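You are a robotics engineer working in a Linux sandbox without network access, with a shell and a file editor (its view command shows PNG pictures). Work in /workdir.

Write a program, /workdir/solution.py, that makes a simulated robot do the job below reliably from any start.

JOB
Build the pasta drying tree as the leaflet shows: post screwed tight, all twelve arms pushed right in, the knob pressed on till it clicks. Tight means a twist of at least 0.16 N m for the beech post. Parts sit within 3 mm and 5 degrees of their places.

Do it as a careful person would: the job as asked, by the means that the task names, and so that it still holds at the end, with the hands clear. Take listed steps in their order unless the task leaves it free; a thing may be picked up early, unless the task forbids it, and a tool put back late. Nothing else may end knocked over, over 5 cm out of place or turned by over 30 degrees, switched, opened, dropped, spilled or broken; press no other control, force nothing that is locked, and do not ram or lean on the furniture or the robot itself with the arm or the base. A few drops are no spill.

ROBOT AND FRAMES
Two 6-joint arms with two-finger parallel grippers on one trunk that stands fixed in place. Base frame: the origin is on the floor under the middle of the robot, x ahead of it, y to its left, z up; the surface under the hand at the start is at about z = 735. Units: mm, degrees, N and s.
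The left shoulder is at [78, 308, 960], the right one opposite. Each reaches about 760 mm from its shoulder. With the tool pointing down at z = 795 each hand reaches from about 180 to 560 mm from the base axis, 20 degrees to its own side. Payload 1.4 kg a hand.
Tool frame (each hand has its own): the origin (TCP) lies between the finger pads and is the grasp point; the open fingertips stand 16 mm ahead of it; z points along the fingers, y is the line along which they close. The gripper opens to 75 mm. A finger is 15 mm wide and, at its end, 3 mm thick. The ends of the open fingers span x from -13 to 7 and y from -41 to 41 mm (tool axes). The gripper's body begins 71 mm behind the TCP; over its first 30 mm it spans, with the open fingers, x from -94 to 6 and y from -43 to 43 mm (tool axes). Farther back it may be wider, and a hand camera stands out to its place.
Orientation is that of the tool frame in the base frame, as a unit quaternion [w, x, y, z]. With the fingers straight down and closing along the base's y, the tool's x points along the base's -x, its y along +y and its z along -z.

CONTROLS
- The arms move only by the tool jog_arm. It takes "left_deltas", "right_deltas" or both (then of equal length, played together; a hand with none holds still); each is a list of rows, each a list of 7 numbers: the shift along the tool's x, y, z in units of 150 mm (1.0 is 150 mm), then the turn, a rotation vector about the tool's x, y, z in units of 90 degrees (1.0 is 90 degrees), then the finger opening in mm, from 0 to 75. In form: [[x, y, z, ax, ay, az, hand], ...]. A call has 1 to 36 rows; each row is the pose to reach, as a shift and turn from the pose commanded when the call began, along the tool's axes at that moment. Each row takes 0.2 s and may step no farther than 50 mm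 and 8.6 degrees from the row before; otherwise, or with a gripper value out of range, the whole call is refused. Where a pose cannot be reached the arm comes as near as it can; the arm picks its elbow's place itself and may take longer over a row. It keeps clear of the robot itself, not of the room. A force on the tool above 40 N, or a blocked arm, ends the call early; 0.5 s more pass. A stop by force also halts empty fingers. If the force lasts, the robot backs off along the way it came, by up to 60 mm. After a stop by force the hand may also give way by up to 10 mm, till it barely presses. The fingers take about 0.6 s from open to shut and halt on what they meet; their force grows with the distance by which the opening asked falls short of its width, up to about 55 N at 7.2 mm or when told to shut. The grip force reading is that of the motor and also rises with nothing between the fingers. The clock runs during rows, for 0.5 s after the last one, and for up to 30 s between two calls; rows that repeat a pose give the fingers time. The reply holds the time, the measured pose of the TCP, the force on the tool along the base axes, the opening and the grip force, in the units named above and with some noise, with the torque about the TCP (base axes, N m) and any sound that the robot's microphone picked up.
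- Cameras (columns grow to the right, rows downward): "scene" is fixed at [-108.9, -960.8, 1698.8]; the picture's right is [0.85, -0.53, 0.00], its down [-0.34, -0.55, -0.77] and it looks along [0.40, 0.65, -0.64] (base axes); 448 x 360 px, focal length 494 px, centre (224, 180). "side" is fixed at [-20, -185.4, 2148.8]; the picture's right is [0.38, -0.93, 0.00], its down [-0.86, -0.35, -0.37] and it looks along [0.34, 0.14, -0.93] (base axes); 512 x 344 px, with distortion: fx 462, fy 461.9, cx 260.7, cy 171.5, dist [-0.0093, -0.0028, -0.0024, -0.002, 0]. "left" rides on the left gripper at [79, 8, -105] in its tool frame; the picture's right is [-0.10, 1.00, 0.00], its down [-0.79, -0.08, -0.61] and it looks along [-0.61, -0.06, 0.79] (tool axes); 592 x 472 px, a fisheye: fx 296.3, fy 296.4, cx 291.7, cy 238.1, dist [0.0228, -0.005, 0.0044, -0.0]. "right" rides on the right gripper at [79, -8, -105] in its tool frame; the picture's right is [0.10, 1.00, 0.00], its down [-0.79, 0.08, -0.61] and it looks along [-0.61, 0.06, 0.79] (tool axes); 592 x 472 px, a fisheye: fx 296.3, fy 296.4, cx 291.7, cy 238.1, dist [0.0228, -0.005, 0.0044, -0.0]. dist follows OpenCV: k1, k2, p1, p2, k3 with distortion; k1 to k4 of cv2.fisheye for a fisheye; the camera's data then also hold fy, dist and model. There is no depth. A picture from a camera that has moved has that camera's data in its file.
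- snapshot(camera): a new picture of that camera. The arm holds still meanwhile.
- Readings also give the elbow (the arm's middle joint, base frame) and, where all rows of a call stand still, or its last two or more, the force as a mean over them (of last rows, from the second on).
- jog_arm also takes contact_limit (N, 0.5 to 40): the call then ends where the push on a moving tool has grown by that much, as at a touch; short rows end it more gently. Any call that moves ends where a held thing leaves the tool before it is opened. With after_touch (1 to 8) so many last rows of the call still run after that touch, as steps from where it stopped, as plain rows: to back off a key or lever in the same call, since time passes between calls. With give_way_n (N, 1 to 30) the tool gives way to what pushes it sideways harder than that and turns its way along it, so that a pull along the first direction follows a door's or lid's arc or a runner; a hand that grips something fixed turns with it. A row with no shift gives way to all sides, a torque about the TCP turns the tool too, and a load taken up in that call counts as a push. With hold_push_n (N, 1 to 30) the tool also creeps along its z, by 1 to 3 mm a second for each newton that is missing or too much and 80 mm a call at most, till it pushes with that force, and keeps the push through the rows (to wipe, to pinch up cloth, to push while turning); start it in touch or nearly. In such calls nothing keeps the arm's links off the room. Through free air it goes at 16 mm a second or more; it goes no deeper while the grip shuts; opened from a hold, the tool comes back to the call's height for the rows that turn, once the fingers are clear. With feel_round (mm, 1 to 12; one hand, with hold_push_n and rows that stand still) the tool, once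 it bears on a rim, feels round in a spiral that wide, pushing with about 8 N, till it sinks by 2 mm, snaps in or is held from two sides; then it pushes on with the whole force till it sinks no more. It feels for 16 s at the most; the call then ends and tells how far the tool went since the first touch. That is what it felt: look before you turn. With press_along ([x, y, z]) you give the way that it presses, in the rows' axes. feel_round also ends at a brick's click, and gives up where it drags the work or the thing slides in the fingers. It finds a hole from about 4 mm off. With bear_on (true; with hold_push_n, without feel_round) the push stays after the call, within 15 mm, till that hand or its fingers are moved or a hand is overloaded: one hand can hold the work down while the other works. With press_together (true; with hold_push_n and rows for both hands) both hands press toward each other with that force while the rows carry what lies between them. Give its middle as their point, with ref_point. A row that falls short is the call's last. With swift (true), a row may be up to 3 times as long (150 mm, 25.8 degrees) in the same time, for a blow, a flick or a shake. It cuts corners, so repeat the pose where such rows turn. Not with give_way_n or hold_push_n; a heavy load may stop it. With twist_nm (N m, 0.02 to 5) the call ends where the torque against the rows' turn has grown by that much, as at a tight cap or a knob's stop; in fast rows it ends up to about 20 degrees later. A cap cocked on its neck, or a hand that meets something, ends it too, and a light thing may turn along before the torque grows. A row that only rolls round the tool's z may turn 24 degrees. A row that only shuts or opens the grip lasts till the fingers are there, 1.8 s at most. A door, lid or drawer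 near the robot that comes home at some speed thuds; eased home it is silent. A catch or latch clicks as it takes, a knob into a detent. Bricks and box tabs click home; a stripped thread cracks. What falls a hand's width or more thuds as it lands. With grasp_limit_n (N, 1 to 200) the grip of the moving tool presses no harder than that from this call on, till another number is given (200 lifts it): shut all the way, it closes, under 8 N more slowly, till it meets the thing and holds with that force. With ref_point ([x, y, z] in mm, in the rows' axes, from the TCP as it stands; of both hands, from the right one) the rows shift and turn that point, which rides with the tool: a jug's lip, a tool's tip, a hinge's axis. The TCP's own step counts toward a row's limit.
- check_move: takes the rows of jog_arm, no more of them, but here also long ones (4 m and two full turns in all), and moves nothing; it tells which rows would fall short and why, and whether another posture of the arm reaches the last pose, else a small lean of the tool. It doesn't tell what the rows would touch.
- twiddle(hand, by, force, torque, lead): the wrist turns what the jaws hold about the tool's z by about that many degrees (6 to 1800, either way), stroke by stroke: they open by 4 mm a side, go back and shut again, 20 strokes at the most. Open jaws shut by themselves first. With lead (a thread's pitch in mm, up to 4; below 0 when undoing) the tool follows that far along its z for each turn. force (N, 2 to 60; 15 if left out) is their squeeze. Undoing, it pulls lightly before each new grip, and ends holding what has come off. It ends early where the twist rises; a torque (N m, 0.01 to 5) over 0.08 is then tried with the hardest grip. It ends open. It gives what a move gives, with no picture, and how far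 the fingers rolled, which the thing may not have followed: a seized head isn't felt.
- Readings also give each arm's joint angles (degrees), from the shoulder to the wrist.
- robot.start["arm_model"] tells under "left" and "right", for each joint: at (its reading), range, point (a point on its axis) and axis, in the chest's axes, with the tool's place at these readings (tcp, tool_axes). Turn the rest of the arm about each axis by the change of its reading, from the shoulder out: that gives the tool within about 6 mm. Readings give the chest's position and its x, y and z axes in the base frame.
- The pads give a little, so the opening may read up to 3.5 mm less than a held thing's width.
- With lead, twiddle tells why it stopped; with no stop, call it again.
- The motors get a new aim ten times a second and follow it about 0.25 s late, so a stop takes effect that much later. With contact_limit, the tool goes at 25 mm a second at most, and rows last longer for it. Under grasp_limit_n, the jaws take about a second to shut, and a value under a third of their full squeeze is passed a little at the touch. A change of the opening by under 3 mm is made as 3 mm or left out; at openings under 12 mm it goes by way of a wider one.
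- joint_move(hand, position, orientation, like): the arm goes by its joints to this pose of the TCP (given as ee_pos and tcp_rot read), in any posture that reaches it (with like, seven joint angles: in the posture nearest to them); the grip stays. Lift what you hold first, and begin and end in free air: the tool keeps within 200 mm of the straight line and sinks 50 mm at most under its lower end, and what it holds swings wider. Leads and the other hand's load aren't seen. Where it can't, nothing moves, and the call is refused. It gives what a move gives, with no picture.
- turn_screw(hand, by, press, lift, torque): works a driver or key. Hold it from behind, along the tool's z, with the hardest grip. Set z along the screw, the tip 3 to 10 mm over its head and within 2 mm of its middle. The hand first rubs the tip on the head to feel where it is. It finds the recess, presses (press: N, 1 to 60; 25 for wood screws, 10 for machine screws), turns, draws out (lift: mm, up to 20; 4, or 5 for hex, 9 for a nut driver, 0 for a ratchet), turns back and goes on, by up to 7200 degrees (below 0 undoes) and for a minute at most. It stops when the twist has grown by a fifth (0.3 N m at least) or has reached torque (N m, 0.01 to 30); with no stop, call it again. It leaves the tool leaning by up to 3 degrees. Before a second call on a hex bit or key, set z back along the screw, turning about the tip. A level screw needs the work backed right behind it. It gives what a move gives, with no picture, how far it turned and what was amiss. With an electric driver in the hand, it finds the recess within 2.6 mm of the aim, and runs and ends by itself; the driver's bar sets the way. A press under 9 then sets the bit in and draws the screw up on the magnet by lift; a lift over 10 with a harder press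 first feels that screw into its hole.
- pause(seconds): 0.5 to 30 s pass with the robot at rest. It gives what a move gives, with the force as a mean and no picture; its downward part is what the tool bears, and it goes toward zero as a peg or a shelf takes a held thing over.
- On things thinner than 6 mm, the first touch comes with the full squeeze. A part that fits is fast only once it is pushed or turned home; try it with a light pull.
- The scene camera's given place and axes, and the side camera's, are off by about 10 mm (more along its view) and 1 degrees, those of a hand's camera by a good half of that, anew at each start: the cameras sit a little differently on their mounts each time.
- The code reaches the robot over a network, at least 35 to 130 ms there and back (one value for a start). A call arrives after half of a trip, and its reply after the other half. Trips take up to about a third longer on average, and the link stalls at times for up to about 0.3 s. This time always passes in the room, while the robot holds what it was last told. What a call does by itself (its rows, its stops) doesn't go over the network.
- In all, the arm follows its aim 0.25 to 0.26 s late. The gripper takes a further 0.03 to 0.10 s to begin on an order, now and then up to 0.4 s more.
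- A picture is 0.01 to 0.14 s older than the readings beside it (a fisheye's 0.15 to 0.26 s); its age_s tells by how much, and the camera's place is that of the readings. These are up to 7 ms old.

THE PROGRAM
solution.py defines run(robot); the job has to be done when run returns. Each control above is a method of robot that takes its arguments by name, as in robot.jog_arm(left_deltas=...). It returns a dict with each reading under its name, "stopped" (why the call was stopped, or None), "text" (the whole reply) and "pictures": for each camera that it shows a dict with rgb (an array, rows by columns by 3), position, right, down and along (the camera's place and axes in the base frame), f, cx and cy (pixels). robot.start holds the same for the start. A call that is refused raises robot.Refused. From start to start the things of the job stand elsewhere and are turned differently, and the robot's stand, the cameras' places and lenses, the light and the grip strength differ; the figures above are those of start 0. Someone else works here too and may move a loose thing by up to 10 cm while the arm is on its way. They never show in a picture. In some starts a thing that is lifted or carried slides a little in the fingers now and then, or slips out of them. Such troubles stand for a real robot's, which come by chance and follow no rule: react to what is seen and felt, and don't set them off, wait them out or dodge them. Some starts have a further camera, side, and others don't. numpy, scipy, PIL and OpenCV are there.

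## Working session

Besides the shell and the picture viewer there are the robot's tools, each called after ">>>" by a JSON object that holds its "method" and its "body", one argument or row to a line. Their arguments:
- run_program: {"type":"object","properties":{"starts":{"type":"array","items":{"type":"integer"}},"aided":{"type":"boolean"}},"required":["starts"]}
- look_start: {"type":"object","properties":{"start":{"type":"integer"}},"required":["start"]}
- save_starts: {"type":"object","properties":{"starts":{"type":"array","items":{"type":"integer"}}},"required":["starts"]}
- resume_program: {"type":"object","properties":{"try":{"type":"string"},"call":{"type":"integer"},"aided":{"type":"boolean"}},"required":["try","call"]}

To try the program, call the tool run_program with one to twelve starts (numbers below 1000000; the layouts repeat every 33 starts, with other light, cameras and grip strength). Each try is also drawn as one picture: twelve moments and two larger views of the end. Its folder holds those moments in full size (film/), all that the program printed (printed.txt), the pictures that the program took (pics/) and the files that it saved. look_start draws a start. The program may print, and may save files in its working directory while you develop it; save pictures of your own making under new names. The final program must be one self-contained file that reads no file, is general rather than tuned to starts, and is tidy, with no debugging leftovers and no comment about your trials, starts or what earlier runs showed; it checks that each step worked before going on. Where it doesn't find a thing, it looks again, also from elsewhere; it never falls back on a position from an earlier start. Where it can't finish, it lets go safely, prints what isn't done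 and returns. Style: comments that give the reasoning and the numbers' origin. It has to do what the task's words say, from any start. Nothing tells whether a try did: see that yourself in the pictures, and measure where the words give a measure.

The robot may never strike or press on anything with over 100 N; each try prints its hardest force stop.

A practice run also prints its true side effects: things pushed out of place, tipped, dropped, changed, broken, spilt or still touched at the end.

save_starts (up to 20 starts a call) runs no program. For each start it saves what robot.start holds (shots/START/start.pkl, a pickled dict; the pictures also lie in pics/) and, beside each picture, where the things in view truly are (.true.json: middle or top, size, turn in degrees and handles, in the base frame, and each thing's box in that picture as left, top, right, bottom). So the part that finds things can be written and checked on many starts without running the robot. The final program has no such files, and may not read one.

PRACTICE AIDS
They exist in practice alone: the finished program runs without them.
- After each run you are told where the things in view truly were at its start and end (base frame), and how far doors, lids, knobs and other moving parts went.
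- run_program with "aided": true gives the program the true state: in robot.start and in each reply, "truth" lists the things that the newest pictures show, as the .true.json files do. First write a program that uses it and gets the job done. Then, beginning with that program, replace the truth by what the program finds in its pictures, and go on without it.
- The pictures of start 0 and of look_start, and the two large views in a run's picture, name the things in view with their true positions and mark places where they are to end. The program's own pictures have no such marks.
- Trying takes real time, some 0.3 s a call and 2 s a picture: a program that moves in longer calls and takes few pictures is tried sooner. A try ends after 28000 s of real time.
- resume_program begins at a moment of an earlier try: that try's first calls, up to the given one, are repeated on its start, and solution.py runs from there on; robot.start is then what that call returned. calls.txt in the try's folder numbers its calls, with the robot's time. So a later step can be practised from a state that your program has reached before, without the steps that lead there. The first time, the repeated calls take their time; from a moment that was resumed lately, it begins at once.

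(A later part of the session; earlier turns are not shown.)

```bash
cd /workdir && cat src/p2_vision.py
```

```text
# ---------------------------------------------------------------- shapes

Solid = namedtuple("Solid", "colour a b r")     # a cylinder from a to b, or a ball where a == b


def upright(colour, low, high, r):
    return Solid(colour, low * Z, high * Z, r)


def hole_frame(level, half):
    """In the post's frame: origin on the post's axis, z out of the hole, x up the post."""
    return along(heading(HOLE_TURN * level + 180 * half), HOLE_Z[level] * Z)


FOOT = [upright("marble", 0, FOOT_H, FOOT_R)]
POST = [upright("wood", 0, POST_H, POST_R), upright("wood", POST_H, POST_H + SPIGOT_H, SPIGOT_R)]
DOWEL = [upright("wood", 0, DOWEL_L, DOWEL_R)]
KNOB = [upright("red", 0, COLLAR_H, COLLAR_R), upright("red", BALL_Z, BALL_Z, BALL_R)]
RACK = [Solid("wood", np.array([-DOWEL_L / 2, y, 0]), np.array([DOWEL_L / 2, y, 0]), DOWEL_R)
        for y in RACK_PITCH * (np.arange(6) - 2.5)]
RACK_RAILS = [Solid(None, np.array([x, -112, -7]), np.array([x, 112, -7]), 7) for x in (-50, 50)]
STUD = [upright(None, FOOT_H, FOOT_H + STUD_H, 4)]
HOLES = [(level, half) for level in range(6) for half in (0, 1)]

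# Outline of the open +y finger in the tool frame, as the hand camera sees it: inner edge, outer edge.
FINGER_EDGES = (
    np.array([[3.5, 37.4, 16.8], [-5.8, 37.5, 17.0], [-11.1, 37.6, 11.4], [-19.0, 37.6, 2.3],
              [-37.0, 38.8, -18.0], [-55.8, 40.1, -38.8]]),
    np.array([[5.5, 40.6, 14.3], [5.5, 41.8, 7.2], [5.5, 43.2, -1.0], [5.8, 44.8, -10.5],
              [6.0, 47.2, -17.0], [6.3, 52.9, -31.4], [6.5, 58.0, -44.3]]))
FINGER_TIP = np.array([5.6, 38.8, 16.5])

# Points of an outline: where they are, the way the outline runs, the way off the thing, its colour.
Outline = namedtuple("Outline", "points tangents normals colours")
COLOURS = ("wood", "marble", "red", "dark")


def stretch(colour, points, tangents, normals, keep=slice(None)):
    full = [np.broadcast_to(v, points.shape)[keep] for v in (points, tangents, normals)]
    return Outline(*full, np.full(len(full[0]), COLOURS.index(colour)))


def solid_outline(solid, eye):
    """The outline of a solid seen from eye, with a point about every 4 pixels."""
    colour, a, b, r = solid
    step = to_segment(eye, a, b) / 75
    turn = np.linspace(0, 360, int(np.clip(2 * np.pi * r / step, 14, 90)), endpoint=False)
    length, sight = norm(b - a), eye - a
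    if length == 0:
        ring = heading(turn) @ along(sight)[:3, :3].T
        k = r / norm(sight)
        normals = k * unit(sight) + np.sqrt(1 - k * k) * ring
        return [stretch(colour, a + r * normals, np.cross(ring, sight), normals)]
    axis, found = (b - a) / length, []
    ring = heading(turn) @ along(axis)[:3, :3].T
    for end, outward in ((a, -axis), (b, axis)):
        sight = unit(eye - end - r * ring)
        face, side = sight @ outward, dot(sight, ring)
        on_outline = (face * side < 0) & (abs(side) > 0.25 * np.sqrt(1 - face ** 2))
        found.append(stretch(colour, end + r * ring, np.cross(axis, ring), ring + outward, on_outline))
    across = eye - a - axis * dot(eye - a, axis)
    k = r / norm(across)
    if k < 0.9:
        run = np.linspace(2, length - 2, int(np.clip(length / step, 2, 30)))[:, None] * axis
        for side in (1, -1):
            normal = k * unit(across) + side * np.sqrt(1 - k * k) * np.cross(axis, unit(across))
            found.append(stretch(colour, a + run + r * normal, axis, normal))
    return found


def hole_outline(hole, eye):
    """The mouth of a hole in the post's round side, where it faces the eye."""
    up, side, out = hole_frame(*hole)[:3, :3].T
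    c, s = heading(np.arange(0, 360, 22.5))[:, :2].T[..., None]
    facing = DOWEL_R * s * side + np.sqrt(POST_R ** 2 - (DOWEL_R * s) ** 2) * out
    points = HOLE_Z[hole[0]] * Z + DOWEL_R * c * up + facing
    return stretch("wood", points, c * side - s * up, -c * up - s * side,
                   dot(unit(facing), unit(eye - points)) > 0.4)


def finger_outline():
    found = []
    for mirror in ([1, 1, 1], [1, -1, 1]):
        for edge, way in zip(FINGER_EDGES, (-Y, Y)):
            run = np.diff(edge * mirror, axis=0)
            found += [stretch("dark", edge[:-1] * mirror + t * run, run, way * mirror)
                      for t in (0.17, 0.5, 0.83)]
        found.append(stretch("dark", np.tile(FINGER_TIP * mirror, (3, 1)), Y, X + Z))
    return found


def hidden(eye, points, solids, grow):
    """Which points lie behind or inside one of the solids, grown by so many mm."""
    if not solids:
        return np.zeros(len(points), bool)
    a, b, r = (np.array([s[i] for s in solids]) for i in (1, 2, 3))
    axis, length, start, ray = unit(b - a), norm(b - a), eye - a, points - eye
    start_along, ray_along = dot(start, axis), ray @ axis.T + 1e-9
    A = dot(ray, ray)[:, None] - ray_along ** 2 + 1e-9
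    B = ray @ start.T - ray_along * start_along
    root = B * B - A * (dot(start, start) - start_along ** 2 - (r + grow) ** 2)
    half = np.sqrt(np.maximum(root, 0))
    ends = np.where(length > 0, grow, 1.0)
    t0, t1 = (-ends - start_along) / ray_along, (length + ends - start_along) / ray_along
    enter = np.maximum(np.maximum((-B - half) / A, np.minimum(t0, t1)), 0)
    leave = np.minimum(np.minimum((-B + half) / A, np.maximum(t0, t1)), 1)
    return (leave > enter).any(1)


class Thing:
    """A rigid part. Its pose is in the base frame, or in the tool frame of the arm that holds it."""

    def __init__(self, name, solids, slot=None, frame_=()):
        self.name, self.solids, self.slot = name, list(solids), slot
        self.frame = list(frame_)               # solids to keep clear of, which pictures are not fitted to
        self.pose, self.holder, self.holes = None, None, []

    def world(self):
        return self.holder.tool() @ self.pose if self.holder else self.pose

    def solids_at(self, pose, frames=False):
        return [Solid(s.colour, carry(pose, s.a), carry(pose, s.b), s.r)
                for s in self.solids + self.frame * frames]

    def outline(self, pose, eye, others=()):
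        """The visible outline in the base frame; without solids the thing is the open fingers."""
        local = carry(inv(pose), eye)
        found = [part for s in self.solids for part in solid_outline(s, local)]
        found += [hole_outline(hole, local) for hole in self.holes]
        points, tangents, normals, colours = map(np.concatenate, zip(*(found or finger_outline())))
        keep = ~hidden(local, points, self.solids, -0.4)
        points = carry(pose, points)
        keep &= ~hidden(eye, points, others, 0.5)
        R = pose[:3, :3].T
        return Outline(points[keep], unit(tangents[keep]) @ R, unit(normals[keep]) @ R, colours[keep])


# ---------------------------------------------------------------- pictures

def sample(image, uv):
    uv = np.asarray(uv, np.float32)
    if uv.size == 0:
        return np.zeros(uv.shape[:-1] + image.shape[2:], np.float32)
    values = cv2.remap(image, uv.reshape(len(uv), -1, 2), None, cv2.INTER_LINEAR)
    return values.reshape(uv.shape[:-1] + image.shape[2:])


class View:
    """One picture of a hand camera, with maps of how much each pixel looks like each material."""

    def __init__(self, arm, picture):
        self.arm, self.rgb = arm, np.asarray(picture["rgb"], np.float32)
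        self.focal = np.array([picture["f"], picture["fy"]])
        self.centre, self.dist = np.array([picture["cx"], picture["cy"]]), picture["dist"]
        axes = np.column_stack([picture[k] for k in ("right", "down", "along")])
        self.q = joints_for(arm.side, frame(axes, picture["position"]) @ inv(arm.mount))
        self.classify()

    def classify(self):
        """Colours are taken relative to the table's green, which cancels cast and exposure."""
        r, g, b = cv2.split(np.log(cv2.GaussianBlur(self.rgb, (0, 0), 0.6) + 4))
        red, blue = r - g, b - g
        if self.arm.green is None:
            table = ((red + blue < -0.28) & (red < -0.04) & (blue < 0)) & (g > 3.5)
            self.arm.green = np.median([red[table], blue[table], g[table]], axis=1)
        red, blue = red - self.arm.green[0], blue - self.arm.green[1]
        self.table = (ramp(abs(red + 0.02), 0.15, 0.11) * ramp(abs(blue), 0.13, 0.09)).astype(np.float32)
        sure = (abs(red) < 0.05) & (abs(blue) < 0.04)
        light = g - (np.median(g[sure]) if sure.mean() > 0.03 else self.arm.green[2])
        # Against the green, (red, blue) is (0.23, 0.13) for anything grey, (0.45, -0.15) for beech,
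        # beyond (0.55, -0.2) and darker for the racks, and (1.3, 0) for the knob.
        grey = ramp(red - blue, 0.36, 0.26) * ramp(red + blue, 0.14, 0.24)
        wood = (ramp(red - blue, 0.3, 0.42) * ramp(red, 0.16, 0.26) * ramp(red, 0.85, 0.72)
                * ramp(light - 2.5 * (red - 0.5), -0.35, -0.1))
        self.maps = np.dstack([wood, grey * ramp(light, -0.25, 0.1), ramp(red + 0.5 * blue, 0.62, 0.8),
                               ramp(light, -0.1, -0.5)]).astype(np.float32)
        self.soft = cv2.GaussianBlur(self.maps, (0, 0), 2)
        self.light = light.astype(np.float32)
        # Left out: the black grippers, and the picture's border and dark corners.
        rows, columns = np.indices(g.shape)
        blind = (grey > 0.3) & (light < -0.3) | (light < -1.6)
        blind = cv2.morphologyEx(blind.astype(np.uint8), cv2.MORPH_OPEN, np.ones((5, 5)))
        blind |= np.hypot(columns - self.centre[0], rows - self.centre[1]) > 1.08 * self.focal[0]
        self.clear = 1 - cv2.dilate(blind, np.ones((5, 5)), borderValue=1).astype(np.float32)

    def camera(self):
        return self.arm.camera(self.q)

    def project(self, camera, points):
        """Pixels of points in the base frame, by OpenCV's fisheye model."""
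        local = (points - place(camera)) @ camera[:3, :3]
        off = norm(local[..., :2]) + 1e-9
        t = np.minimum(np.arctan2(off, local[..., 2]), 1.5)
        bent = t * np.polyval(list(self.dist[::-1]) + [1], t * t)
        return self.centre + self.focal * local[..., :2] * (bent / off)[..., None]

    def trace(self, camera, outline):
        """An outline's pixels, and its normals in the picture."""
        uv = self.project(camera, outline.points)
        run = unit(self.project(camera, outline.points + 0.1 * outline.tangents) - uv)
        normals = run[:, ::-1] * [1, -1]
        off = self.project(camera, outline.points + 0.1 * outline.normals) - uv
        return uv, normals * np.sign(dot(off, normals))[:, None]

    def share(self, maps, uv, colours):
        """How much each pixel is of its point's colour; uv has one row for each point."""
        return sample(maps, uv)[np.arange(len(uv)), ..., colours]

    def edges(self, uv, normals, colours, reach):
        """How far along each normal the colour ends, to a fraction of a pixel, and whether it does."""
        steps = np.arange(-reach - 3, reach + 3.1, 0.5)
        line = uv[:, None] + steps[:, None] * normals[:, None]
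        profile = cv2.GaussianBlur(sample(self.rgb, line), (7, 1), 1.2)
        slope = norm(profile[:, 2:] - profile[:, :-2])
        inside, light = self.share(self.maps, line, colours), sample(self.light, line)
        before, peak, after = slope[:, 3:-5], slope[:, 4:-4], slope[:, 5:-3]
        drop = (light[:, :-10] - light[:, 10:]) * np.where(colours == COLOURS.index("dark"), -1, 1)[:, None]
        ends = (inside[:, :-10] > 0.4) & ((inside[:, 10:] < 0.4) | (drop > 0.35))
        score = peak * (ends & (peak >= before) & (peak >= after) & (peak > 5))
        best = (score * np.exp(-0.5 * (steps[5:-5] / reach) ** 2)).argmax(1)
        a, b, c, found = (v[np.arange(len(uv)), best] for v in (before, peak, after, score))
        return steps[5:-5][best] + 0.25 * (a - c) / np.minimum(a - 2 * b + c, -1e-6), found > 0

    def likeness(self, thing, pose):
        """Summed over the outline: the thing's colour just inside, less that just outside."""
        camera = self.camera()
        outline = thing.outline(pose, place(camera))
        uv, normals = self.trace(camera, outline)
        inner, outer = (self.share(self.soft, uv + k * normals, outline.colours) for k in (-2.5, 2.5))
        return (sample(self.clear, uv) * (inner - outer - 0.2)).sum()


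# ---------------------------------------------------------------- estimation

# An arm's errors. Means and spreads are those found by fitting this model to pictures of the racks.
OFFSET, WANDER, SAG, BASE, MOUNT, BIAS = (slice(a, b) for a, b in
                                          ((0, 6), (6, 12), (12, 16), (16, 22), (22, 28), (28, 29)))
ERRORS = 29
WANDER_SPREAD = np.array([0.12, 0.08, 0.1, 0.15, 0.2, 0.2])
WANDER_RANGE = 40.0                             # joint travel over which the wander is forgotten
ERROR_MEAN = np.r_[np.zeros(12), 0.02, 0.08, 0.35, 0.7, -3, 0, -1, 0, -1.2, np.zeros(8)]
ERROR_SPREAD = np.r_[0.5, 1.2, 1.5, 2.5, 1.8, 3.5,          # joint offsets
                     WANDER_SPREAD,                         # what changes from posture to posture
                     0.03, 0.06, 0.25, 0.4,                 # sag of joints 2 to 5 per N m
                     2.5, 2.5, 2.5, 0.3, 0.4, 0.3,          # the shoulder's shift and tilt
                     3.3, 3.3, 7.0, 0.35, 0.35, 0.35,       # the camera's on its mount
                     0.3]                                   # pixels by which blur moves an edge
PICTURE_SPREAD = np.array([0.15, 0.15, 0.15, 0.05, 0.05, 0.05, 0.12])   # anew with each picture
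EDGE_SPREAD, EDGE_COUNT = 0.35, 40              # pixels; neighbours err alike, so few count in full


def lever(axes, points, centre):
    """Twists at centre (one a column) for a degree about each axis through its point."""
    return np.vstack([np.cross(axes, centre - points).T * RAD, axes.T])


def mover(pose, centre):
    """Twists at centre for shifts along, and turns about, the axes of a pose."""
    axes = pose[:3, :3]
    return np.hstack([np.vstack([axes, np.zeros((3, 3))]), lever(axes.T, place(pose), centre)])


class Arm:
    """One arm: what it reads, what it was told, and where it truly is."""

    def __init__(self, name, slot):
        self.name, self.slot, self.side = name, slot, 1 if name == "left" else -1
        # The camera's nominal place on the tool, from the task text.
        mirror = np.array([1, self.side, 1])
        self.mount = along([-0.609, -0.0596, 0.791] * mirror, [79.1, 7.8, -104.5] * mirror,
                           [-0.0973, 0.9953, 0] * mirror * self.side)
        self.error, self.green, self.seen_at = ERROR_MEAN.copy(), None, np.zeros(6)
        self.q = self.told = self.force = None
        self.width = self.grip = 75.0

    def memory(self, q):
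        return np.exp(-norm(q - self.seen_at) / WANDER_RANGE)

    def bend(self, q):
        """True joint angles less the read ones."""
        sag = np.r_[0, self.error[SAG], 0] * weight_torques(*chain(self.side, q))
        return self.error[OFFSET] + self.memory(q) * self.error[WANDER] + sag

    def base(self):
        shift, tilt = self.error[BASE].reshape(2, 3)
< truncated lines 288-297 >
...ng_for(self, T):
        """The joint readings at which the tool truly is at T."""
        q = joints_for(self.side, inv(self.base()) @ T)
        return q - self.bend(q - self.bend(q))

    def rough_reading_for(self, T):
        """The same for many poses at once, without the sag."""
        return joints_for(self.side, inv(self.base()) @ T) - self.error[OFFSET]

    def influence(self, q, centre):
        """The tool's twist at centre for a unit of each error."""
        tool, points, axes = chain(self.side, q + self.bend(q))
        joints = lever(axes @ self.base()[:3, :3].T, carry(self.base(), points), centre)
        S = np.zeros((6, ERRORS))
        S[:, OFFSET] = S[:, WANDER] = joints
        S[:, SAG] = (joints * weight_torques(tool, points, axes))[:, 1:5]
        S[:, BASE] = mover(frame(p=SHOULDER * [1, self.side, 1]), centre)
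        return S


class Tracker:
    """The Kalman filter over the arms' errors and the things' poses."""

    def __init__(self):
        self.arms = [Arm("left", 0), Arm("right", ERRORS)]
        self.things = []
        self.P = np.diag(np.tile(ERROR_SPREAD, 2) ** 2)
        self.random = np.random.default_rng(0)

    def add(self, name, solids, frame_=()):
        thing = Thing(name, solids, len(self.P), frame_)
        self.things.append(thing)
        self.P = np.pad(self.P, (0, 6))
        return thing

    def put(self, thing, pose, spread, holder=None):
        """Gives a thing a new pose; spread is that of its shifts and turns in the base frame."""
        rows = slice(thing.slot, thing.slot + 6)
        self.P[rows] = self.P[:, rows] = 0
        thing.pose, thing.holder = (inv(holder.tool()) @ pose if holder else pose), holder
        self.loosen(thing, spread)

    def loosen(self, thing, spread, axes=np.eye(3)):
        """Allows for the thing having moved by about so much, along and about these axes."""
        if thing.holder:
            axes = thing.holder.tool()[:3, :3].T @ axes
        M = np.kron(np.eye(2), axes) * spread
        self.P[thing.slot:thing.slot + 6, thing.slot:thing.slot + 6] += M @ M.T

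    def tie(self, thing, view):
        """A thing found in one picture shares that picture's errors in place and azimuth."""
        rows = slice(thing.slot, thing.slot + 6)
        S = self.influence(view, thing, place(thing.pose))[:6] * np.array([[1, 1, 0, 0, 0, 1]]).T
        S[:, rows] = 0
        F = np.eye(len(self.P))
        F[rows] -= S
        self.P = F @ self.P @ F.T

    def solids(self, without=(), frames=False):
        return [s for t in self.things if t.pose is not None and t not in without
                for s in t.solids_at(t.world(), frames)]

    def drift(self, arm, q):
        """What a picture told about the wander fades as the joints move on."""
        kept = 0.97 * arm.memory(q)
        rows = arm.slot + np.arange(ERRORS)[WANDER]
        arm.error[WANDER] *= kept
        self.P[rows] *= kept
        self.P[:, rows] *= kept
        self.P[rows, rows] += (1 - kept ** 2) * WANDER_SPREAD ** 2
        arm.seen_at = q

    def influence(self, view, thing, centre):
        """How the states move a thing against the camera (six rows) and its edges (the seventh)."""
        arm, S = view.arm, np.zeros((7, len(self.P)))
        own = S[:, arm.slot:arm.slot + ERRORS]
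        own[:6] -= arm.influence(view.q, centre)
        own[:6, MOUNT] -= mover(view.camera(), centre)
        own[6, BIAS] = thing.slot is not None
        axes = np.eye(3)
        if thing.holder:
            q = view.q if thing.holder is arm else thing.holder.q
            S[:6, thing.holder.slot:thing.holder.slot + ERRORS] += thing.holder.influence(q, centre)
            axes = thing.holder.tool(q)[:3, :3]
        if thing.slot is not None:
            S[:6, thing.slot:thing.slot + 6] = np.kron(np.eye(2), axes)
        return S

    @staticmethod
    def pixel_moves(view, camera, points, centre):
        """How each point's pixel moves with a twist at centre: points x 2 x 6."""
        uv = view.project(camera, points)
        by_shift = np.stack([view.project(camera, points + 0.1 * e) - uv for e in (X, Y, Z)], -1) / 0.1
        return np.concatenate([by_shift, np.cross((points - centre)[:, None], by_shift) * RAD], -1)

    def search(self, view, camera, outline, centre, C):
        """Among twists drawn from the covariance C, the one that lays the outline best on its colour."""
        uv, normals = view.trace(camera, outline)
        J = self.pixel_moves(view, camera, outline.points, centre)
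        root, best = np.linalg.cholesky(C), np.zeros(6)
        pixels = np.sqrt(np.median(((J @ root) ** 2).sum((1, 2))))
        scale = 1.4
        while scale * pixels > 1.5:
            draws = best + scale * self.random.normal(size=(500, 6)) * (np.arange(500) > 0)[:, None]
            moved = uv[:, None] + np.swapaxes(J @ root @ draws.T, 1, 2)
            inner, outer = (view.share(view.soft, moved + k * normals[:, None], outline.colours)
                            for k in (-3, 3))
            best = draws[((inner - outer).mean(0) - 0.004 * dot(draws, draws)).argmax()]
            scale *= 0.45
        return root @ best

    def see(self, view, thing, least=0.5):
        """Fits a thing's outline to a picture and learns from it if at least that share fits.

        Returns the share that fits, or None where too little of the thing is in view.
        """
        arm, camera = view.arm, view.camera()
        pose = arm.tool(view.q) @ thing.pose if thing.holder is arm else thing.world()
        centre, eye = place(pose), place(camera)
        others = self.solids(without=[thing]) if thing.solids else []
        S = self.influence(view, thing, centre)
        C = S @ self.P @ S.T + np.diag(PICTURE_SPREAD ** 2)
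        bias = arm.error[BIAS][0] if thing.solids else 0
        change = np.zeros(7)
        for reach in (None, 4, 3, 2, 2):
            outline = thing.outline(nudged(pose, change), eye, others)
            uv, normals = view.trace(camera, outline)
            shown = sample(view.clear, uv - (2 if thing.solids else -5) * normals) > 0.9
            if thing.solids:
                shown &= sample(view.clear, uv + normals) > 0.9
            if shown.sum() < 14:
                return None
            outline, uv, normals = Outline(*(v[shown] for v in outline)), uv[shown], normals[shown]
            if reach is None:
                change[:6] = self.search(view, camera, outline, centre, C[:6, :6])
                continue
            offsets, found = view.edges(uv, normals, outline.colours, reach)
            moves = self.pixel_moves(view, camera, outline.points, centre + change[:3])
            J = np.c_[np.einsum("ni,nij->nj", normals, moves), np.ones(len(uv))]
            wanted = offsets - bias + J[:, :6] @ change[:6]
            for tolerance in (reach / 2, reach / 4, reach / 4):
                weights = found / (1 + ((wanted - J @ change) / tolerance) ** 2)
                weights *= min(1, EDGE_COUNT / (found.sum() + 1)) / EDGE_SPREAD ** 2
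                H = J.T @ (J * weights[:, None])
                damp = np.linalg.inv(np.eye(7) + H @ C)
                pull = damp @ J.T @ (weights * wanted)
                change = C @ pull
        fits = found & (abs(wanted - J @ change) < 1)
        blended = (view.share(view.maps, uv + 2.5 * normals, outline.colours) > 0.4) & ~found
        blended &= view.share(view.maps, uv - 2.5 * normals, outline.colours) > 0.4
        share = fits.sum() / max(14, len(uv) - 0.7 * blended.sum())
        dbg_see(view, thing, uv, fits, share, change, pull @ change, wanted - J @ change)  #D
        if pull @ change > 60:                  # a fit that far out is something else
            return 0.0
        if share >= least and fits.sum() >= 10:
            K = self.P @ S.T
            self.P -= K @ damp @ H @ K.T
            self.P = (self.P + self.P.T) / 2
            self.correct(K @ pull)
        return share

    def correct(self, change):
        for arm in self.arms:
            arm.error += change[arm.slot:arm.slot + ERRORS]
        for thing in self.things:
            if thing.pose is not None:
                thing.pose = nudged(thing.pose, change[thing.slot:thing.slot + 6])

    def see_fingers(self, view):
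        """The open fingers show how the camera sits on its mount."""
        fingers = Thing("fingers", [])
        fingers.pose, fingers.holder = frame(), view.arm
        return self.see(view, fingers)


# ---------------------------------------------------------------- finding things

CELL = 3.0                                      # the maps from above cover what the arms can reach
GRID = np.stack(np.meshgrid(np.arange(120, 780, CELL), np.arange(-690, 690, CELL), [0.0],
                            indexing="ij"), -1)[:, :, 0]


def from_above(views, height):
    """Maps of the colours, and of bare table, on the level plane at this height; and what was seen."""
    total, weight = 0, 1e-3
    for view in views:
        camera = view.camera()
        uv = view.project(camera, GRID + height * Z)
        slant = unit(place(camera) - GRID - height * Z)[..., 2]
        w = sample(view.clear, uv) * np.maximum(slant, 0) ** 2
        total = total + w[..., None] * np.dstack([sample(view.maps, uv), sample(view.table, uv)])
        weight = weight + w
    maps = (total / weight[..., None]).astype(np.float32)
    return dict(zip(COLOURS + ("table",), np.moveaxis(maps, -1, 0)), seen=np.float32(weight > 0.05))


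def patch(radius):
    """Offsets of the cells of a square patch."""
    steps = CELL * np.arange(-round(radius / CELL), round(radius / CELL) + 1)
    return np.stack(np.meshgrid(steps, steps, [0.0], indexing="ij"), -1)[:, :, 0]


def mean_over(image, mask):
    return cv2.filter2D(np.float32(image), -1, np.float32(mask / mask.sum()),
                        borderType=cv2.BORDER_CONSTANT)


def ring(inner, outer):
    return (norm(patch(outer)) >= inner) & (norm(patch(outer)) <= outer)


def peak(score):
    at = np.unravel_index(score.argmax(), score.shape)
    return score[at], GRID[at]


def find_bars(image, length, radius, offsets=(0,)):
    """Best match of parallel bars with nothing beside them: its score, middle and azimuth."""
    cells, best = patch(np.hypot(length / 2, max(offsets)) + 2 * radius + 8), (-1,)
    for angle in np.arange(-90, 90, 4):
        lengthwise, across, _ = np.moveaxis(cells @ spin(2, angle), -1, 0)
        off = abs(across[..., None] - np.array(offsets)).min(-1)
        bars = (abs(lengthwise) < length / 2) & (off < radius)
        beside = (abs(lengthwise) < length / 2 + 14) & (off < radius + 14) & ~bars
        kernel = np.float32(bars / bars.sum() - beside / beside.sum())
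        score, at = peak(cv2.filter2D(image, -1, kernel, borderType=cv2.BORDER_CONSTANT))
        best = max(best, (score, at, angle), key=lambda found: found[0])
    return best


def covered(solids, margin):
    """The cells under these solids."""
    return np.any([np.zeros(GRID.shape[:2], bool)] + [
        to_segment(GRID, s.a * [1, 1, 0], s.b * [1, 1, 0]) < s.r + margin for s in solids], 0)


def guess_rack(views, side):
    """The rack on one side, from the single picture that shows it best; and that picture."""
    found = []
    for view in views:
        wood = from_above([view], TABLE + RACK_H)["wood"] * (side * GRID[..., 1] > -30)
        found.append(find_bars(wood, DOWEL_L, DOWEL_R, [s.a[1] for s in RACK]) + (view,))
    score, at, angle, view = max(found, key=lambda f: f[0])
    dbg("rack", side, [round(f[0], 2) for f in found], at, angle)  #D
    return (frame(spin(2, angle), at + (TABLE + RACK_H) * Z) if score > 0.3 else None), view


def guess_foot(views):
    """A white disc with little white round it, which tells it from the leaflet and the floor."""
    maps = from_above(views, TABLE + FOOT_H)
    around = ring(FOOT_R + 12, FOOT_R + 30)
    score, at = peak(mean_over(maps["marble"], ring(0, FOOT_R)) - mean_over(maps["marble"], around)
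                     + 0.3 * mean_over(maps["table"], around))
    dbg("foot", score, at)  #D
    return [frame(p=at + TABLE * Z)] if score > 0.55 else []


def guess_knob(views):
    """Red on bare table (the leaflet has red on white); it stands or lies any way round."""
    maps = from_above(views, TABLE + BALL_R)
    score, at = peak(mean_over(maps["red"], ring(0, BALL_R))
                     * ramp(mean_over(maps["table"], ring(28, 46)), 0.1, 0.4))
    dbg("knob", score, at)  #D
    if score < 0.3:
        return []
    cells = maps["red"] * (norm(GRID - at) < 35)
    at = (GRID * cells[..., None]).sum((0, 1)) / cells.sum() + TABLE * Z
    sink = (BALL_R - COLLAR_R) / BALL_Z
    ways = [unit(heading(a) + sink * Z) for a in range(0, 360, 20)]
    return ([frame(p=at + step) for step in 2 * patch(3).reshape(-1, 3)]
            + [along(way, at + COLLAR_R * Z - 22 * way * [1, 1, 0]) for way in ways])


def guess_post(views, known):
    """A thick bar of beech that lies (at times propped up at one end), or stands on its holder."""
    guesses, free = [], ~covered(known, 4)
    score, at, angle = find_bars(from_above(views, TABLE + POST_R + 4)["wood"] * free, POST_H, POST_R)
    dbg("post lying", score, at, angle)  #D
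    if score > 0.3:
        for rise in (0, -0.045, 0.045, -0.09, 0.09):
            way = unit(heading(angle) + rise * Z)
            guesses.append(along(way, at + (TABLE + POST_R + abs(rise) * POST_H / 2) * Z - way * POST_H / 2))
    slices = [from_above(views, TABLE + h) for h in (40, 100, 160, 220)]
    score, at = peak(np.mean([mean_over(s["wood"], ring(0, POST_R - 4)) for s in slices], 0) * free)
    dbg("post standing", score, at)  #D
    if score > 0.4:
        guesses.append(frame(p=at + (TABLE + 12) * Z))
    return guesses


def turned_to_holes(views, pose, holes, may_flip):
    """The post's pose turned about its axis, or end for end, to put the holes on the dark spots."""
    flip = frame(spin(0, 180), POST_H * Z)
    poses = np.array([pose @ end @ frame(spin(2, angle), slide * Z) for end in (frame(), flip)[:1 + may_flip]
                      for slide in (0, -4, 4) for angle in range(0, 360, 4)])
    ways = np.array([hole_frame(*hole)[:3, 2] for hole in holes])
    mouths = POST_R * ways + HOLE_Z[[level for level, _ in holes]][:, None] * Z
    score = 0
    for view in views:
        camera = view.camera()
        below, middle, above = (view.project(camera, carry(poses, mouths + dz * Z)) for dz in (-11, 0, 11))
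        facing = dot(ways @ np.swapaxes(poses[:, :3, :3], 1, 2), unit(place(camera) - carry(poses, mouths)))
        darker = np.minimum(sample(view.light, below), sample(view.light, above)) - sample(view.light, middle)
        wood = np.minimum(sample(view.maps, below), sample(view.maps, above))[..., 0]
        score = score + (ramp(facing, 0.3, 0.6) * wood * (np.clip(darker, 0, 0.6) - 0.1)).sum(1)
    dbg("holes", score.max(), score.reshape(-1, 270).max(1))  #D
    return poses[score.argmax()], score.max()
```

```bash
cd /workdir && cat src/p3_motion.py src/p4_job.py
```

```text
# ---------------------------------------------------------------- moving

# The hand as balls (x, y, z, radius) in the tool frame: a finger from its inner face, then the rest.
FINGER_BALLS = np.array([[2, 2, 13, 4], [-7, 2, 13, 4], [0, 3, 1, 5], [-15, 3, 0, 5], [0, 5, -15, 6],
                         [-15, 5, -15, 6], [-30, 5, -17, 6], [-4, 9, -35, 10], [-25, 9, -35, 10],
                         [-46, 8, -36, 9], [-8, 13, -56, 14], [-37, 13, -56, 14], [-64, 11, -58, 12]])
BODY_BALLS = np.array([[x, y, -92, 22] for x in (-15, -44, -73) for y in (-23, 23)]
                      + [[-88, y, -77, 8] for y in (-35, 0, 35)]
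                      + [[-44, 0, -128, 44], [-44, 0, -166, 48], [79, 0, -105, 20], [52, 0, -118, 14],
                         [22, 0, -130, 16]])
CLUTTER_H = 13.0                                # the post's holder, the only low thing not tracked
LEAFLET_H = 290.0
TRAVEL, STEADY, GENTLE = 70.0, 20.0, 6.0        # mm a row of 0.2 s; a degree counts as 5 mm


def pointing(azimuth_, pitch, roll=0.0):
    """Tool axes for fingers that point down, raised by pitch towards this azimuth."""
    return spin(2, azimuth_) @ spin(1, -np.asarray(pitch)) @ TOOL_DOWN @ spin(2, roll)


def backed(T, by):
    return T @ frame(p=-by * Z)


def combinations(*values):
    return [v.ravel() for v in np.meshgrid(*values, indexing="ij")]


def cell_of(points):
    index = np.rint((points[..., :2] - GRID[0, 0, :2]) / CELL).astype(int)
    return tuple(np.moveaxis(np.clip(index, 0, np.array(GRID.shape[:2]) - 1), -1, 0))


def distance_to(cells):
    return CELL * cv2.distanceTransform(np.uint8(~cells), cv2.DIST_L2, 5)


def paced(path, pace):
    """Rows along a dense joint path, each of at most pace, easing in and out."""
    tools = chain(1, path)[0]
    steps = np.maximum(norm(np.diff(place(tools), axis=0)), 5 * np.maximum(
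        norm(rotvec(tools[1:, :3, :3] @ np.swapaxes(tools[:-1, :3, :3], 1, 2))),
        1.2 * abs(np.diff(path, axis=0)).max(1)))
    run = np.r_[0, np.cumsum(steps + 1e-6)]
    count = int(np.ceil(run[-1] / pace + (1.4 if pace > GENTLE else 0)))
    sizes = np.minimum(np.minimum(np.arange(1, count + 1) * 0.55, np.arange(count, 0, -1) * 0.45), 1)
    at = run[-1] * (np.cumsum(sizes) / sizes.sum() if pace > GENTLE else np.arange(1, count + 1) / count)
    return np.column_stack([np.interp(at, run, joint) for joint in path.T])


def through(stations, count=16):
    return np.vstack([np.linspace(a, b, count) for a, b in zip(stations, stations[1:])])


class Rig(Tracker):
    """The robot's two arms among the things: moves in true space, and pictures."""

    def __init__(self, robot):
        super().__init__()
        self.robot = robot
        self.clutter = self.leaflet = np.full(GRID.shape[:2], 1e3)     # distances seen from above
        self.note(robot.start)
        for arm in self.arms:
            arm.told = arm.q

    def other(self, arm):
        return self.arms[arm is self.arms[0]]

    def held(self, arm):
        return [t for t in self.things if t.holder is arm]

    def note(self, reply):
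        for arm in self.arms:
            if arm.name + "_ee_pos" in reply:
                w, x, y, z = reply[arm.name + "_tcp_rot"]
                arm.q = joints_for(arm.side, frame(Rotation.from_quat([x, y, z, w]).as_matrix(),
                                                   reply[arm.name + "_ee_pos"]))
                arm.width = reply[arm.name + "_gripper_width"]
                arm.force = np.array(reply[arm.name + "_force"])
        return reply

    # ---- room

    def balls(self, arm, q, width=None, load=True):
        """Centres and radii of balls that cover the hand, the forearm and what the hand holds."""
        finger = FINGER_BALLS + [0, (arm.grip if width is None else width) / 2, 0, 0]
        hand = [finger, finger * [1, -1, 1, 1], BODY_BALLS]
        for thing in self.held(arm) if load else []:
            for _, a, b, r in thing.solids_at(thing.pose):
                run = np.linspace(a, b, 2 + int(norm(b - a) / 15))
                inset = np.clip(np.minimum(norm(run - a), norm(run - b)), 0.7 * r, r) if norm(b - a) else r
                hand.append(np.c_[run, inset * np.ones(len(run))])
        hand = np.vstack(hand)
        tool, points, _ = chain(arm.side, np.atleast_2d(q) + arm.bend(np.atleast_2d(q).mean(0)))
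        links = [points[:, 3] + t * (points[:, k] - points[:, 3]) for k, t in ((4, 0.5), (2, 0), (2, 0.25), (2, 0.5))]
        centres = np.concatenate([carry(tool, hand[:, :3]), np.stack(links, 1)], 1)
        return carry(arm.base(), centres), np.r_[hand[:, 3], 48, 48, 40, 40]

    def clearance(self, arm, q, without=(), width=None, load=True, partner=True):
        """For each joint pose, the least distance to the table, the things and the other arm."""
        centres, radii = self.balls(arm, q, width, load)
        height, cells = centres[..., 2] - TABLE, cell_of(centres)
        room = np.minimum.reduce([height, np.maximum(self.clutter[cells], height - CLUTTER_H),
                                  np.maximum(self.leaflet[cells], height - LEAFLET_H)])
        for _, a, b, r in self.solids(list(without) + self.held(arm), frames=True):
            length = norm(b - a)
            if length:
                run = (centres - a) @ unit(b - a)
                outside = np.stack([np.sqrt(np.maximum(norm(centres - a) ** 2 - run ** 2, 0)) - r,
                                    abs(run - length / 2) - length / 2])
                room = np.minimum(room, norm(np.moveaxis(np.maximum(outside, 0), 0, -1))
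                                  + np.minimum(outside.max(0), 0))
            else:
                room = np.minimum(room, norm(centres - a) - r)
        if partner:
            theirs, sizes = self.balls(self.other(arm), self.other(arm).told, load=False)
            for centre, r in zip(theirs[0, ::2], sizes[::2]):
                room = np.minimum(room, norm(centres - centre) - r - 12)
        return (room - radii).min(1)

    def route(self, arm, goal, start=None, without=()):
        """A clear joint path: straight if it can be, else by the nearest of many random stations."""
        start = arm.told if start is None else start
        ends = self.clearance(arm, np.array([start, goal]), without)
        spread = np.array([18, 16, 18, 25, 20, 25])
        tries = [[start, goal]]
        for size in np.linspace(0.3, 2, 120):
            count = 1 + (len(tries) % 2)
            lean = size * (spread * self.random.normal(size=(count, 6)) - [4, 12, 8, 0, 0, 0])
            stations = np.linspace(start, goal, count + 2)[1:-1] + lean
            tries.append([start, *np.clip(stations, LOWEST + [4, 4, 22, 4, 10, 4], HIGHEST - 10), goal])
        best = (-np.inf, None)
        for stations in tries:
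            path = through(stations, 40 // (len(stations) - 1))
            # 20 mm is asked on the way, for cut corners and lag; near the ends only what they have.
            t = np.linspace(0, 1, len(path))
            wanted = np.minimum(20, np.minimum(ends[0] - 2 + 60 * t, ends[1] - 2 + 60 * (1 - t)))
            spare = (self.clearance(arm, path, without) - wanted).min()
            if spare >= 0:
                return path
            best = max(best, (spare, path), key=lambda found: found[0])
        dbg("route short by", best[0], ends)  #D
        if best[0] < -12:
            raise GiveUp(f"no clear way for the {arm.name} arm")
        return best[1]

    def line(self, arm, goal, start=None, relative=False):
        """The joint path of a straight move of the true tool.

        With relative, the way from the measured pose is added to the told one, so that whatever
        friction and load hold the arm back by stays allowed for.
        """
        first = arm.q if relative else arm.told if start is None else start
        begin = arm.tool(first)
        twist = gap(begin, goal)
        count = 2 + int(max(norm(twist[:3]) / 25, norm(twist[3:]) / 10))
        path = np.array([arm.reading_for(nudged(begin, t * twist)) for t in np.linspace(0, 1, count)])
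        return path + (arm.told - arm.q if relative else 0)

    # ---- calls

    def play(self, moves, **options):
        """Runs rows of joint readings with their openings, {arm: [(q, grip), ...]}; False if cut short."""
        moves = {arm: rows for arm, rows in moves.items() if rows}
        length, done = max(map(len, moves.values()), default=0), 0
        moves = {arm: rows + rows[-1:] * (length - len(rows)) for arm, rows in moves.items()}
        while done < length:
            deltas, count, swift = {}, min(36, length - done), False
            for arm, rows in moves.items():
                tools = chain(arm.side, [arm.told] + [q for q, _ in rows[done:done + count]])[0]
                local = inv(tools[0]) @ tools[1:]
                turns, steps = rotvec(local[:, :3, :3]), inv(tools[:-1]) @ tools[1:]
                count = min(count, 1 + np.argmax(np.r_[norm(turns)[:-1] > 150, True]))
                swift |= norm(place(steps)).max() > 49 or norm(rotvec(steps[:, :3, :3])).max() > 8.4
                deltas[arm] = np.c_[place(local) / 150, turns / 90, [g for _, g in rows[done:done + len(local)]]]
            reply = self.note(self.robot.jog_arm(
                **{arm.name + "_deltas": rows[:count].tolist() for arm, rows in deltas.items()},
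                **options, **({"swift": True} if swift else {})))
            done += count
            short = [key for key in reply if "out of reach" in key or "as far as" in key]
            for arm, rows in moves.items():
                arm.told, arm.grip = rows[done - 1]
                if reply["stopped"] or short or "hold_push_n" in options:
                    arm.told = arm.q
            dbg_play(self, moves, reply, count, options)  #D
            self.reply = reply
            if reply["stopped"] or short:
                return False
        return True

    @staticmethod
    def rows(arm, path, pace, grip=None):
        return [(q, arm.grip if grip is None else grip) for q in paced(path, pace)]

    def still(self, arm, count=1, grip=None):
        return [(arm.told, arm.grip if grip is None else grip)] * count

    def travel(self, goals, grip=None, without=()):
        """Takes arms to joint readings by clear ways, and lets them come to rest."""
        for _ in range(3):
            moves = {arm: self.rows(arm, self.route(arm, q, without=without), TRAVEL, grip)
                     for arm, q in goals.items()}
            if self.play({arm: rows + rows[-1:] for arm, rows in moves.items()}):
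                return
        raise GiveUp("an arm was stopped on its way")

    def glide(self, goals, pace=STEADY, relative=False, grip=None, **options):
        """Straight moves to true tool poses."""
        moves = {arm: self.rows(arm, self.line(arm, T, relative=relative), pace, grip)
                 for arm, T in goals.items()}
        return self.play({arm: rows + rows[-1:] for arm, rows in moves.items()}, **options)

    def settle(self, goals, within=0.7):
        """Small moves till the measured poses are the wanted ones, whatever friction holds back."""
        for _ in range(3):
            off = {arm: gap(arm.tool(), T) for arm, T in goals.items()}
            late = {arm: T for arm, T in goals.items() if norm(off[arm] * [1, 1, 1, 1.5, 1.5, 1.5]) > within}
            if not late or not self.glide(late, GENTLE, relative=True):
                break

    def squeeze(self, openings, **options):
        """Opens or shuts the fingers; such a row lasts till they are there."""
        self.play({arm: self.still(arm, 2, grip) for arm, grip in openings.items()}, **options)

    def picture(self, arm):
        view = View(arm, self.robot.snapshot(camera=arm.name)["pictures"][arm.name])
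        arm.q = view.q
        self.drift(arm, view.q)
        return view

    def look(self, arm, *things):
        """A picture, and how well each of these things fits it."""
        view = self.picture(arm)
        return view, [self.see(view, thing) for thing in things]

    def viewpoint(self, arm, target, back, pitches, across=None):
        """Joint readings that point the hand at a target from a free side, best across a given way."""
        turn, pitch, roll = combinations(np.arange(-180, 180, 15), pitches, (0, -45, 45, -90, 90))
        tools = backed(frame(pointing(turn, pitch, roll), target), back)
        q = arm.rough_reading_for(tools)
        cost = norm(q - arm.told) / 8 + abs(roll) / 15 + 2 * np.maximum(0, 15 - leeway(q))
        if across is not None:
            cost += 25 * abs(heading(turn) @ unit(across * [1, 1, 0]))
        order = [i for i in np.argsort(cost)[:80] if leeway(q[i]) > 5]
        if not order:
            return None
        room = self.clearance(arm, q[order])
        best = np.argmin(cost[order] + np.where(room > 12, np.maximum(0, 35 - room), np.inf))
        return arm.reading_for(tools[order[best]]) if room[best] > 12 else None


# ---------------------------------------------------------------- the job

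# Joint readings from which the two cameras see the whole table from some 40 cm up. The wrist
# turns both ways between them, so that its errors can be told from the other joints'.
SURVEY = np.array([[-5, -5, 92, 86, 90, 0], [5, 12, 78, 72, 95, 75],
                   [30, 5, 85, 70, 90, 0], [-5, 10, 80, 78, 85, -80]], float)
HOVER = 60.0                                    # how far short of a grasp the hand stops to look


def level(shift, turn):
    """The spread of a thing that lies flat at a known height."""
    return np.array([shift, shift, 0.5, 0.1, 0.1, turn])


class Job(Rig):

    def __init__(self, robot):
        super().__init__(robot)
        self.racks = {arm: self.add("rack", RACK, RACK_RAILS) for arm in self.arms}
        self.foot, self.post = self.add("foot", FOOT, STUD), self.add("post", POST)
        self.knob = self.add("knob", KNOB)
        self.steps = ["survey", "set_post", "screw_post"]

    # ---- finding

    def review(self, views, things):
        """Fits things to pictures taken before; True if each fits well in at least one."""
        best = np.zeros(len(things))
        for view in views:
            self.drift(view.arm, view.q)
            best = np.maximum(best, [self.see(view, thing) or 0 for thing in things])
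        return bool((best > 0.7).all())

    def adopt(self, thing, guesses, views, spread):
        """Takes the likeliest of the guessed poses and fits it."""
        thing.pose = thing.holder = None
        if not guesses:
            return False
        self.put(thing, max(guesses, key=lambda pose: sum(v.likeness(thing, pose) for v in views)), spread)
        return self.review(views, [thing])

    def find_rack(self, arm, views):
        rack = self.racks[arm]
        pose, best = guess_rack([v for v in views if v.arm is arm], arm.side)
        if pose is None:
            return False
        self.put(rack, pose, level(4, 2))
        self.drift(arm, best.q)
        self.tie(rack, best)
        return self.review(sorted((v for v in views if v.arm is arm), key=lambda v: norm(v.q - best.q)), [rack])

    def find_foot(self, views):
        return self.adopt(self.foot, guess_foot(views), views, level(8, 0.1))

    def find_post(self, views):
        post = self.post
        post.solids, post.holes = POST[:1], []
        found = self.adopt(post, guess_post(views, self.solids([post], frames=True)), views, [6, 6, 5, 2, 2, 2])
        post.solids, post.holes = list(POST), list(HOLES)
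        if not found:
            return False
        pose, score = turned_to_holes(views, post.pose, HOLES, may_flip=post.pose[2, 2] < 0.5)
        self.put(post, pose, [3, 3, 3, 1, 1, 1])
        self.loosen(post, [0, 0, 2, 0, 0, 3], pose[:3, :3])
        return score > 0.8 and self.review(views, [post])

    def find_knob(self, views):
        return self.adopt(self.knob, guess_knob(views), views, [4, 4, 1, 3, 3, 10])

    def map_table(self, views):
        """Where the table is bare, where low things lie that are not tracked, and where the leaflet is."""
        self.bare = np.max([from_above([view], TABLE)["table"] for view in views], 0) > 0.6
        self.bare |= covered(self.solids(frames=True), 7)
        other = cv2.morphologyEx(np.uint8(~self.bare), cv2.MORPH_OPEN, np.ones((3, 3))) > 0
        self.clutter = distance_to(other)
        # The leaflet leans away, so from here it covers the plane from its lower edge backwards.
        white = (from_above(views, TABLE)["marble"] > 0.5) & other & (GRID[..., 0] > 520)
        self.leaflet = distance_to(cv2.morphologyEx(np.uint8(white), cv2.MORPH_OPEN, np.ones((7, 7))) > 0)

    def survey(self):
        views = []
        for q in SURVEY:
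            moves = {arm: self.rows(arm, through([arm.told, q]), TRAVEL) for arm in self.arms}
            self.play({arm: rows + rows[-1:] for arm, rows in moves.items()})
            for arm in self.arms:
                views.append(self.picture(arm))
                self.see_fingers(views[-1])
        found = [self.find_rack(arm, views) for arm in self.arms]
        self.review(views, list(self.racks.values()))
        found += [self.find_foot(views), self.find_post(views), self.find_knob(views)]
        if not all(found):
            raise GiveUp(f"not all parts found {found}")
        self.review(views, self.things)
        self.map_table(views)

    # ---- taking and placing

    def scene(self, *first):
        """The things worth fitting to a picture, these ones first."""
        return list(first) + [t for t in self.things if t.pose is not None and not t.holder and t not in first]

    def take(self, arm, thing, grasp, width, opening):
        """Grips a thing with the tool at grasp in its frame; False if it was not there to be had."""
        self.travel({arm: arm.reading_for(backed(thing.pose @ grasp, HOVER))}, opening)
        self.loosen(thing, [1, 1, 0.2, 0.2, 0.2, 0.5])
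        _, (fit, *_) = self.look(arm, *self.scene(thing))
        if not fit or fit < 0.5:
            return False
        goal = thing.pose @ grasp
        path = np.vstack([self.line(arm, backed(goal, HOVER / 2)),
                          self.line(arm, goal, arm.reading_for(backed(goal, HOVER / 2)))])
        rows = self.rows(arm, path, STEADY)
        self.play({arm: rows + rows[-1:]})
        self.settle({arm: goal}, 2)
        pose = inv(arm.tool()) @ thing.pose
        self.squeeze({arm: 0})
        if abs(arm.width + 1 - width) > 3:
            return False
        self.put(thing, arm.tool() @ pose, [1, 1, 1, 1, 1, 1], arm)
        return True

    def stroke_range(self, arm, grasp, at):
        """The widest run of azimuths, clockwise, in which the hand can hold the post upright at a place."""
        turns = np.arange(270, -271, -10)
        q = arm.rough_reading_for(frame(spin(2, turns), at) @ grasp)
        good = leeway(q) > 8
        if good.any():
            good[good] = self.clearance(arm, q[good], [self.post], 75, load=False, partner=False) > 8
        best, begin = (0, 0), 0
        for i in range(1, len(turns)):
            if not (good[i] and good[i - 1] and abs(q[i] - q[i - 1]).max() < 25):
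                begin = i
            best = max(best, (turns[begin] - turns[i], turns[begin]))
        return best

    def plan_post(self, seat):
        """The arm and the grasp (in the post's frame) that can both pick the post up and screw it on."""
        plans = []
        for arm in self.arms:
            for height, lean, flip in zip(*combinations((80, 115), (18, 5, -10), (0, 180))):
                grasp = backed(frame(pointing(0, 90 - lean, flip), height * Z), 4)
                span = self.stroke_range(arm, grasp, seat)[0]
                grasps = frame(spin(2, np.arange(0, 360, 10))) @ grasp
                tools = self.post.pose @ grasps
                q, before = arm.rough_reading_for(tools), arm.rough_reading_for(backed(tools, HOVER))
                slack = np.minimum(leeway(q), leeway(before))
                good = (slack > 4) & (tools[:, 2, 2] < (0.2 if self.post.pose[2, 2] > 0.5 else -0.5))
                if span < 40 or not good.any():
                    continue
                room = np.minimum(*(self.clearance(arm, at[good], [self.post], 66, partner=False) for at in (q, before)))
                score = (min(span, 120) / 6 + np.minimum(slack[good], 20) + 4 * np.minimum(room, 6)
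                         - 12 * tools[good, 2, 2] - flip / 18 + lean / 4)
                plans.append((score.max(), arm, grasps[good][score.argmax()], (height, lean, flip, span, room[score.argmax()], slack[good][score.argmax()])))
        if not plans:
            raise GiveUp("the post is out of reach")
        dbg("post plan", [(p[0], p[1].name, p[3]) for p in [max(plans, key=lambda plan: plan[0])]])  #D
        return max(plans, key=lambda plan: plan[0])[1:3]

    def set_post(self):
        seat = carry(self.foot.pose, FOOT_H * Z)
        arm, grasp = self.plan_post(seat)
        if not self.take(arm, self.post, grasp, 2 * POST_R, 66):
            raise GiveUp("post not taken")
        self.glide({arm: shifted(arm.tool(), 50 * Z)}, relative=True)
        self.look(arm, self.post)
        # Upright over the stud, as far anticlockwise as the arm can go.
        level_grasp = inv(self.post.pose)
        level_grasp = frame(spin(2, -azimuth(level_grasp[:3, 2]))) @ level_grasp
        span, begin = self.stroke_range(arm, level_grasp, seat)
        begin -= max(0, span - 120) / 2
        over = frame(spin(2, begin), seat + (STUD_H + 20) * Z) @ level_grasp
        self.travel({arm: arm.reading_for(over)})
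        helper = self.other(arm)
        q = self.viewpoint(helper, seat + 45 * Z, 110, (40, 55), over[:3, 2])
        if q is not None:
            self.travel({helper: q}, 75)
        self.loosen(self.post, [1, 1, 1, 1, 1, 1])
        for lift in (6, 4, 4):
            for a in (arm, helper):
                self.look(a, self.foot, self.post)
            now = self.post.world()
            goal = along(self.foot.pose[:3, 2], carry(self.foot.pose, (FOOT_H + STUD_H + lift) * Z), now[:3, 0])
            off = gap(now, goal)
            dbg("post off", off)  #D
            if norm(off[:2]) < 0.7 and norm(off[3:]) < 0.7 and off[2] > -3:
                break
            self.glide({arm: goal @ inv(self.post.pose)}, GENTLE, relative=True)
            self.settle({arm: goal @ inv(self.post.pose)})
        self.worker, self.span = arm, min(span, 120)

    def screw_post(self):
        arm = self.worker
        helper = self.other(arm)
        for down in (8, 8, 6):
            self.glide({arm: shifted(arm.tool(), -down * Z)}, 3, relative=True)
            dbg("post over foot", (inv(self.foot.pose) @ self.post.world())[:3, 3])  #D
            if arm.tool()[2, 3] - arm.tool(arm.told)[2, 3] > 6:
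                break
        for a in (arm, helper):
            self.look(a, self.foot, self.post)
        dbg("post over foot", (inv(self.foot.pose) @ self.post.world())[:3, 3])  #D

    def finish(self):
        while self.steps:
            getattr(self, self.steps[0])()
            self.steps.pop(0)
            checkpoint(self, self.steps[0] if self.steps else "end")  #D


def run(robot):
    Job(robot).finish()
```

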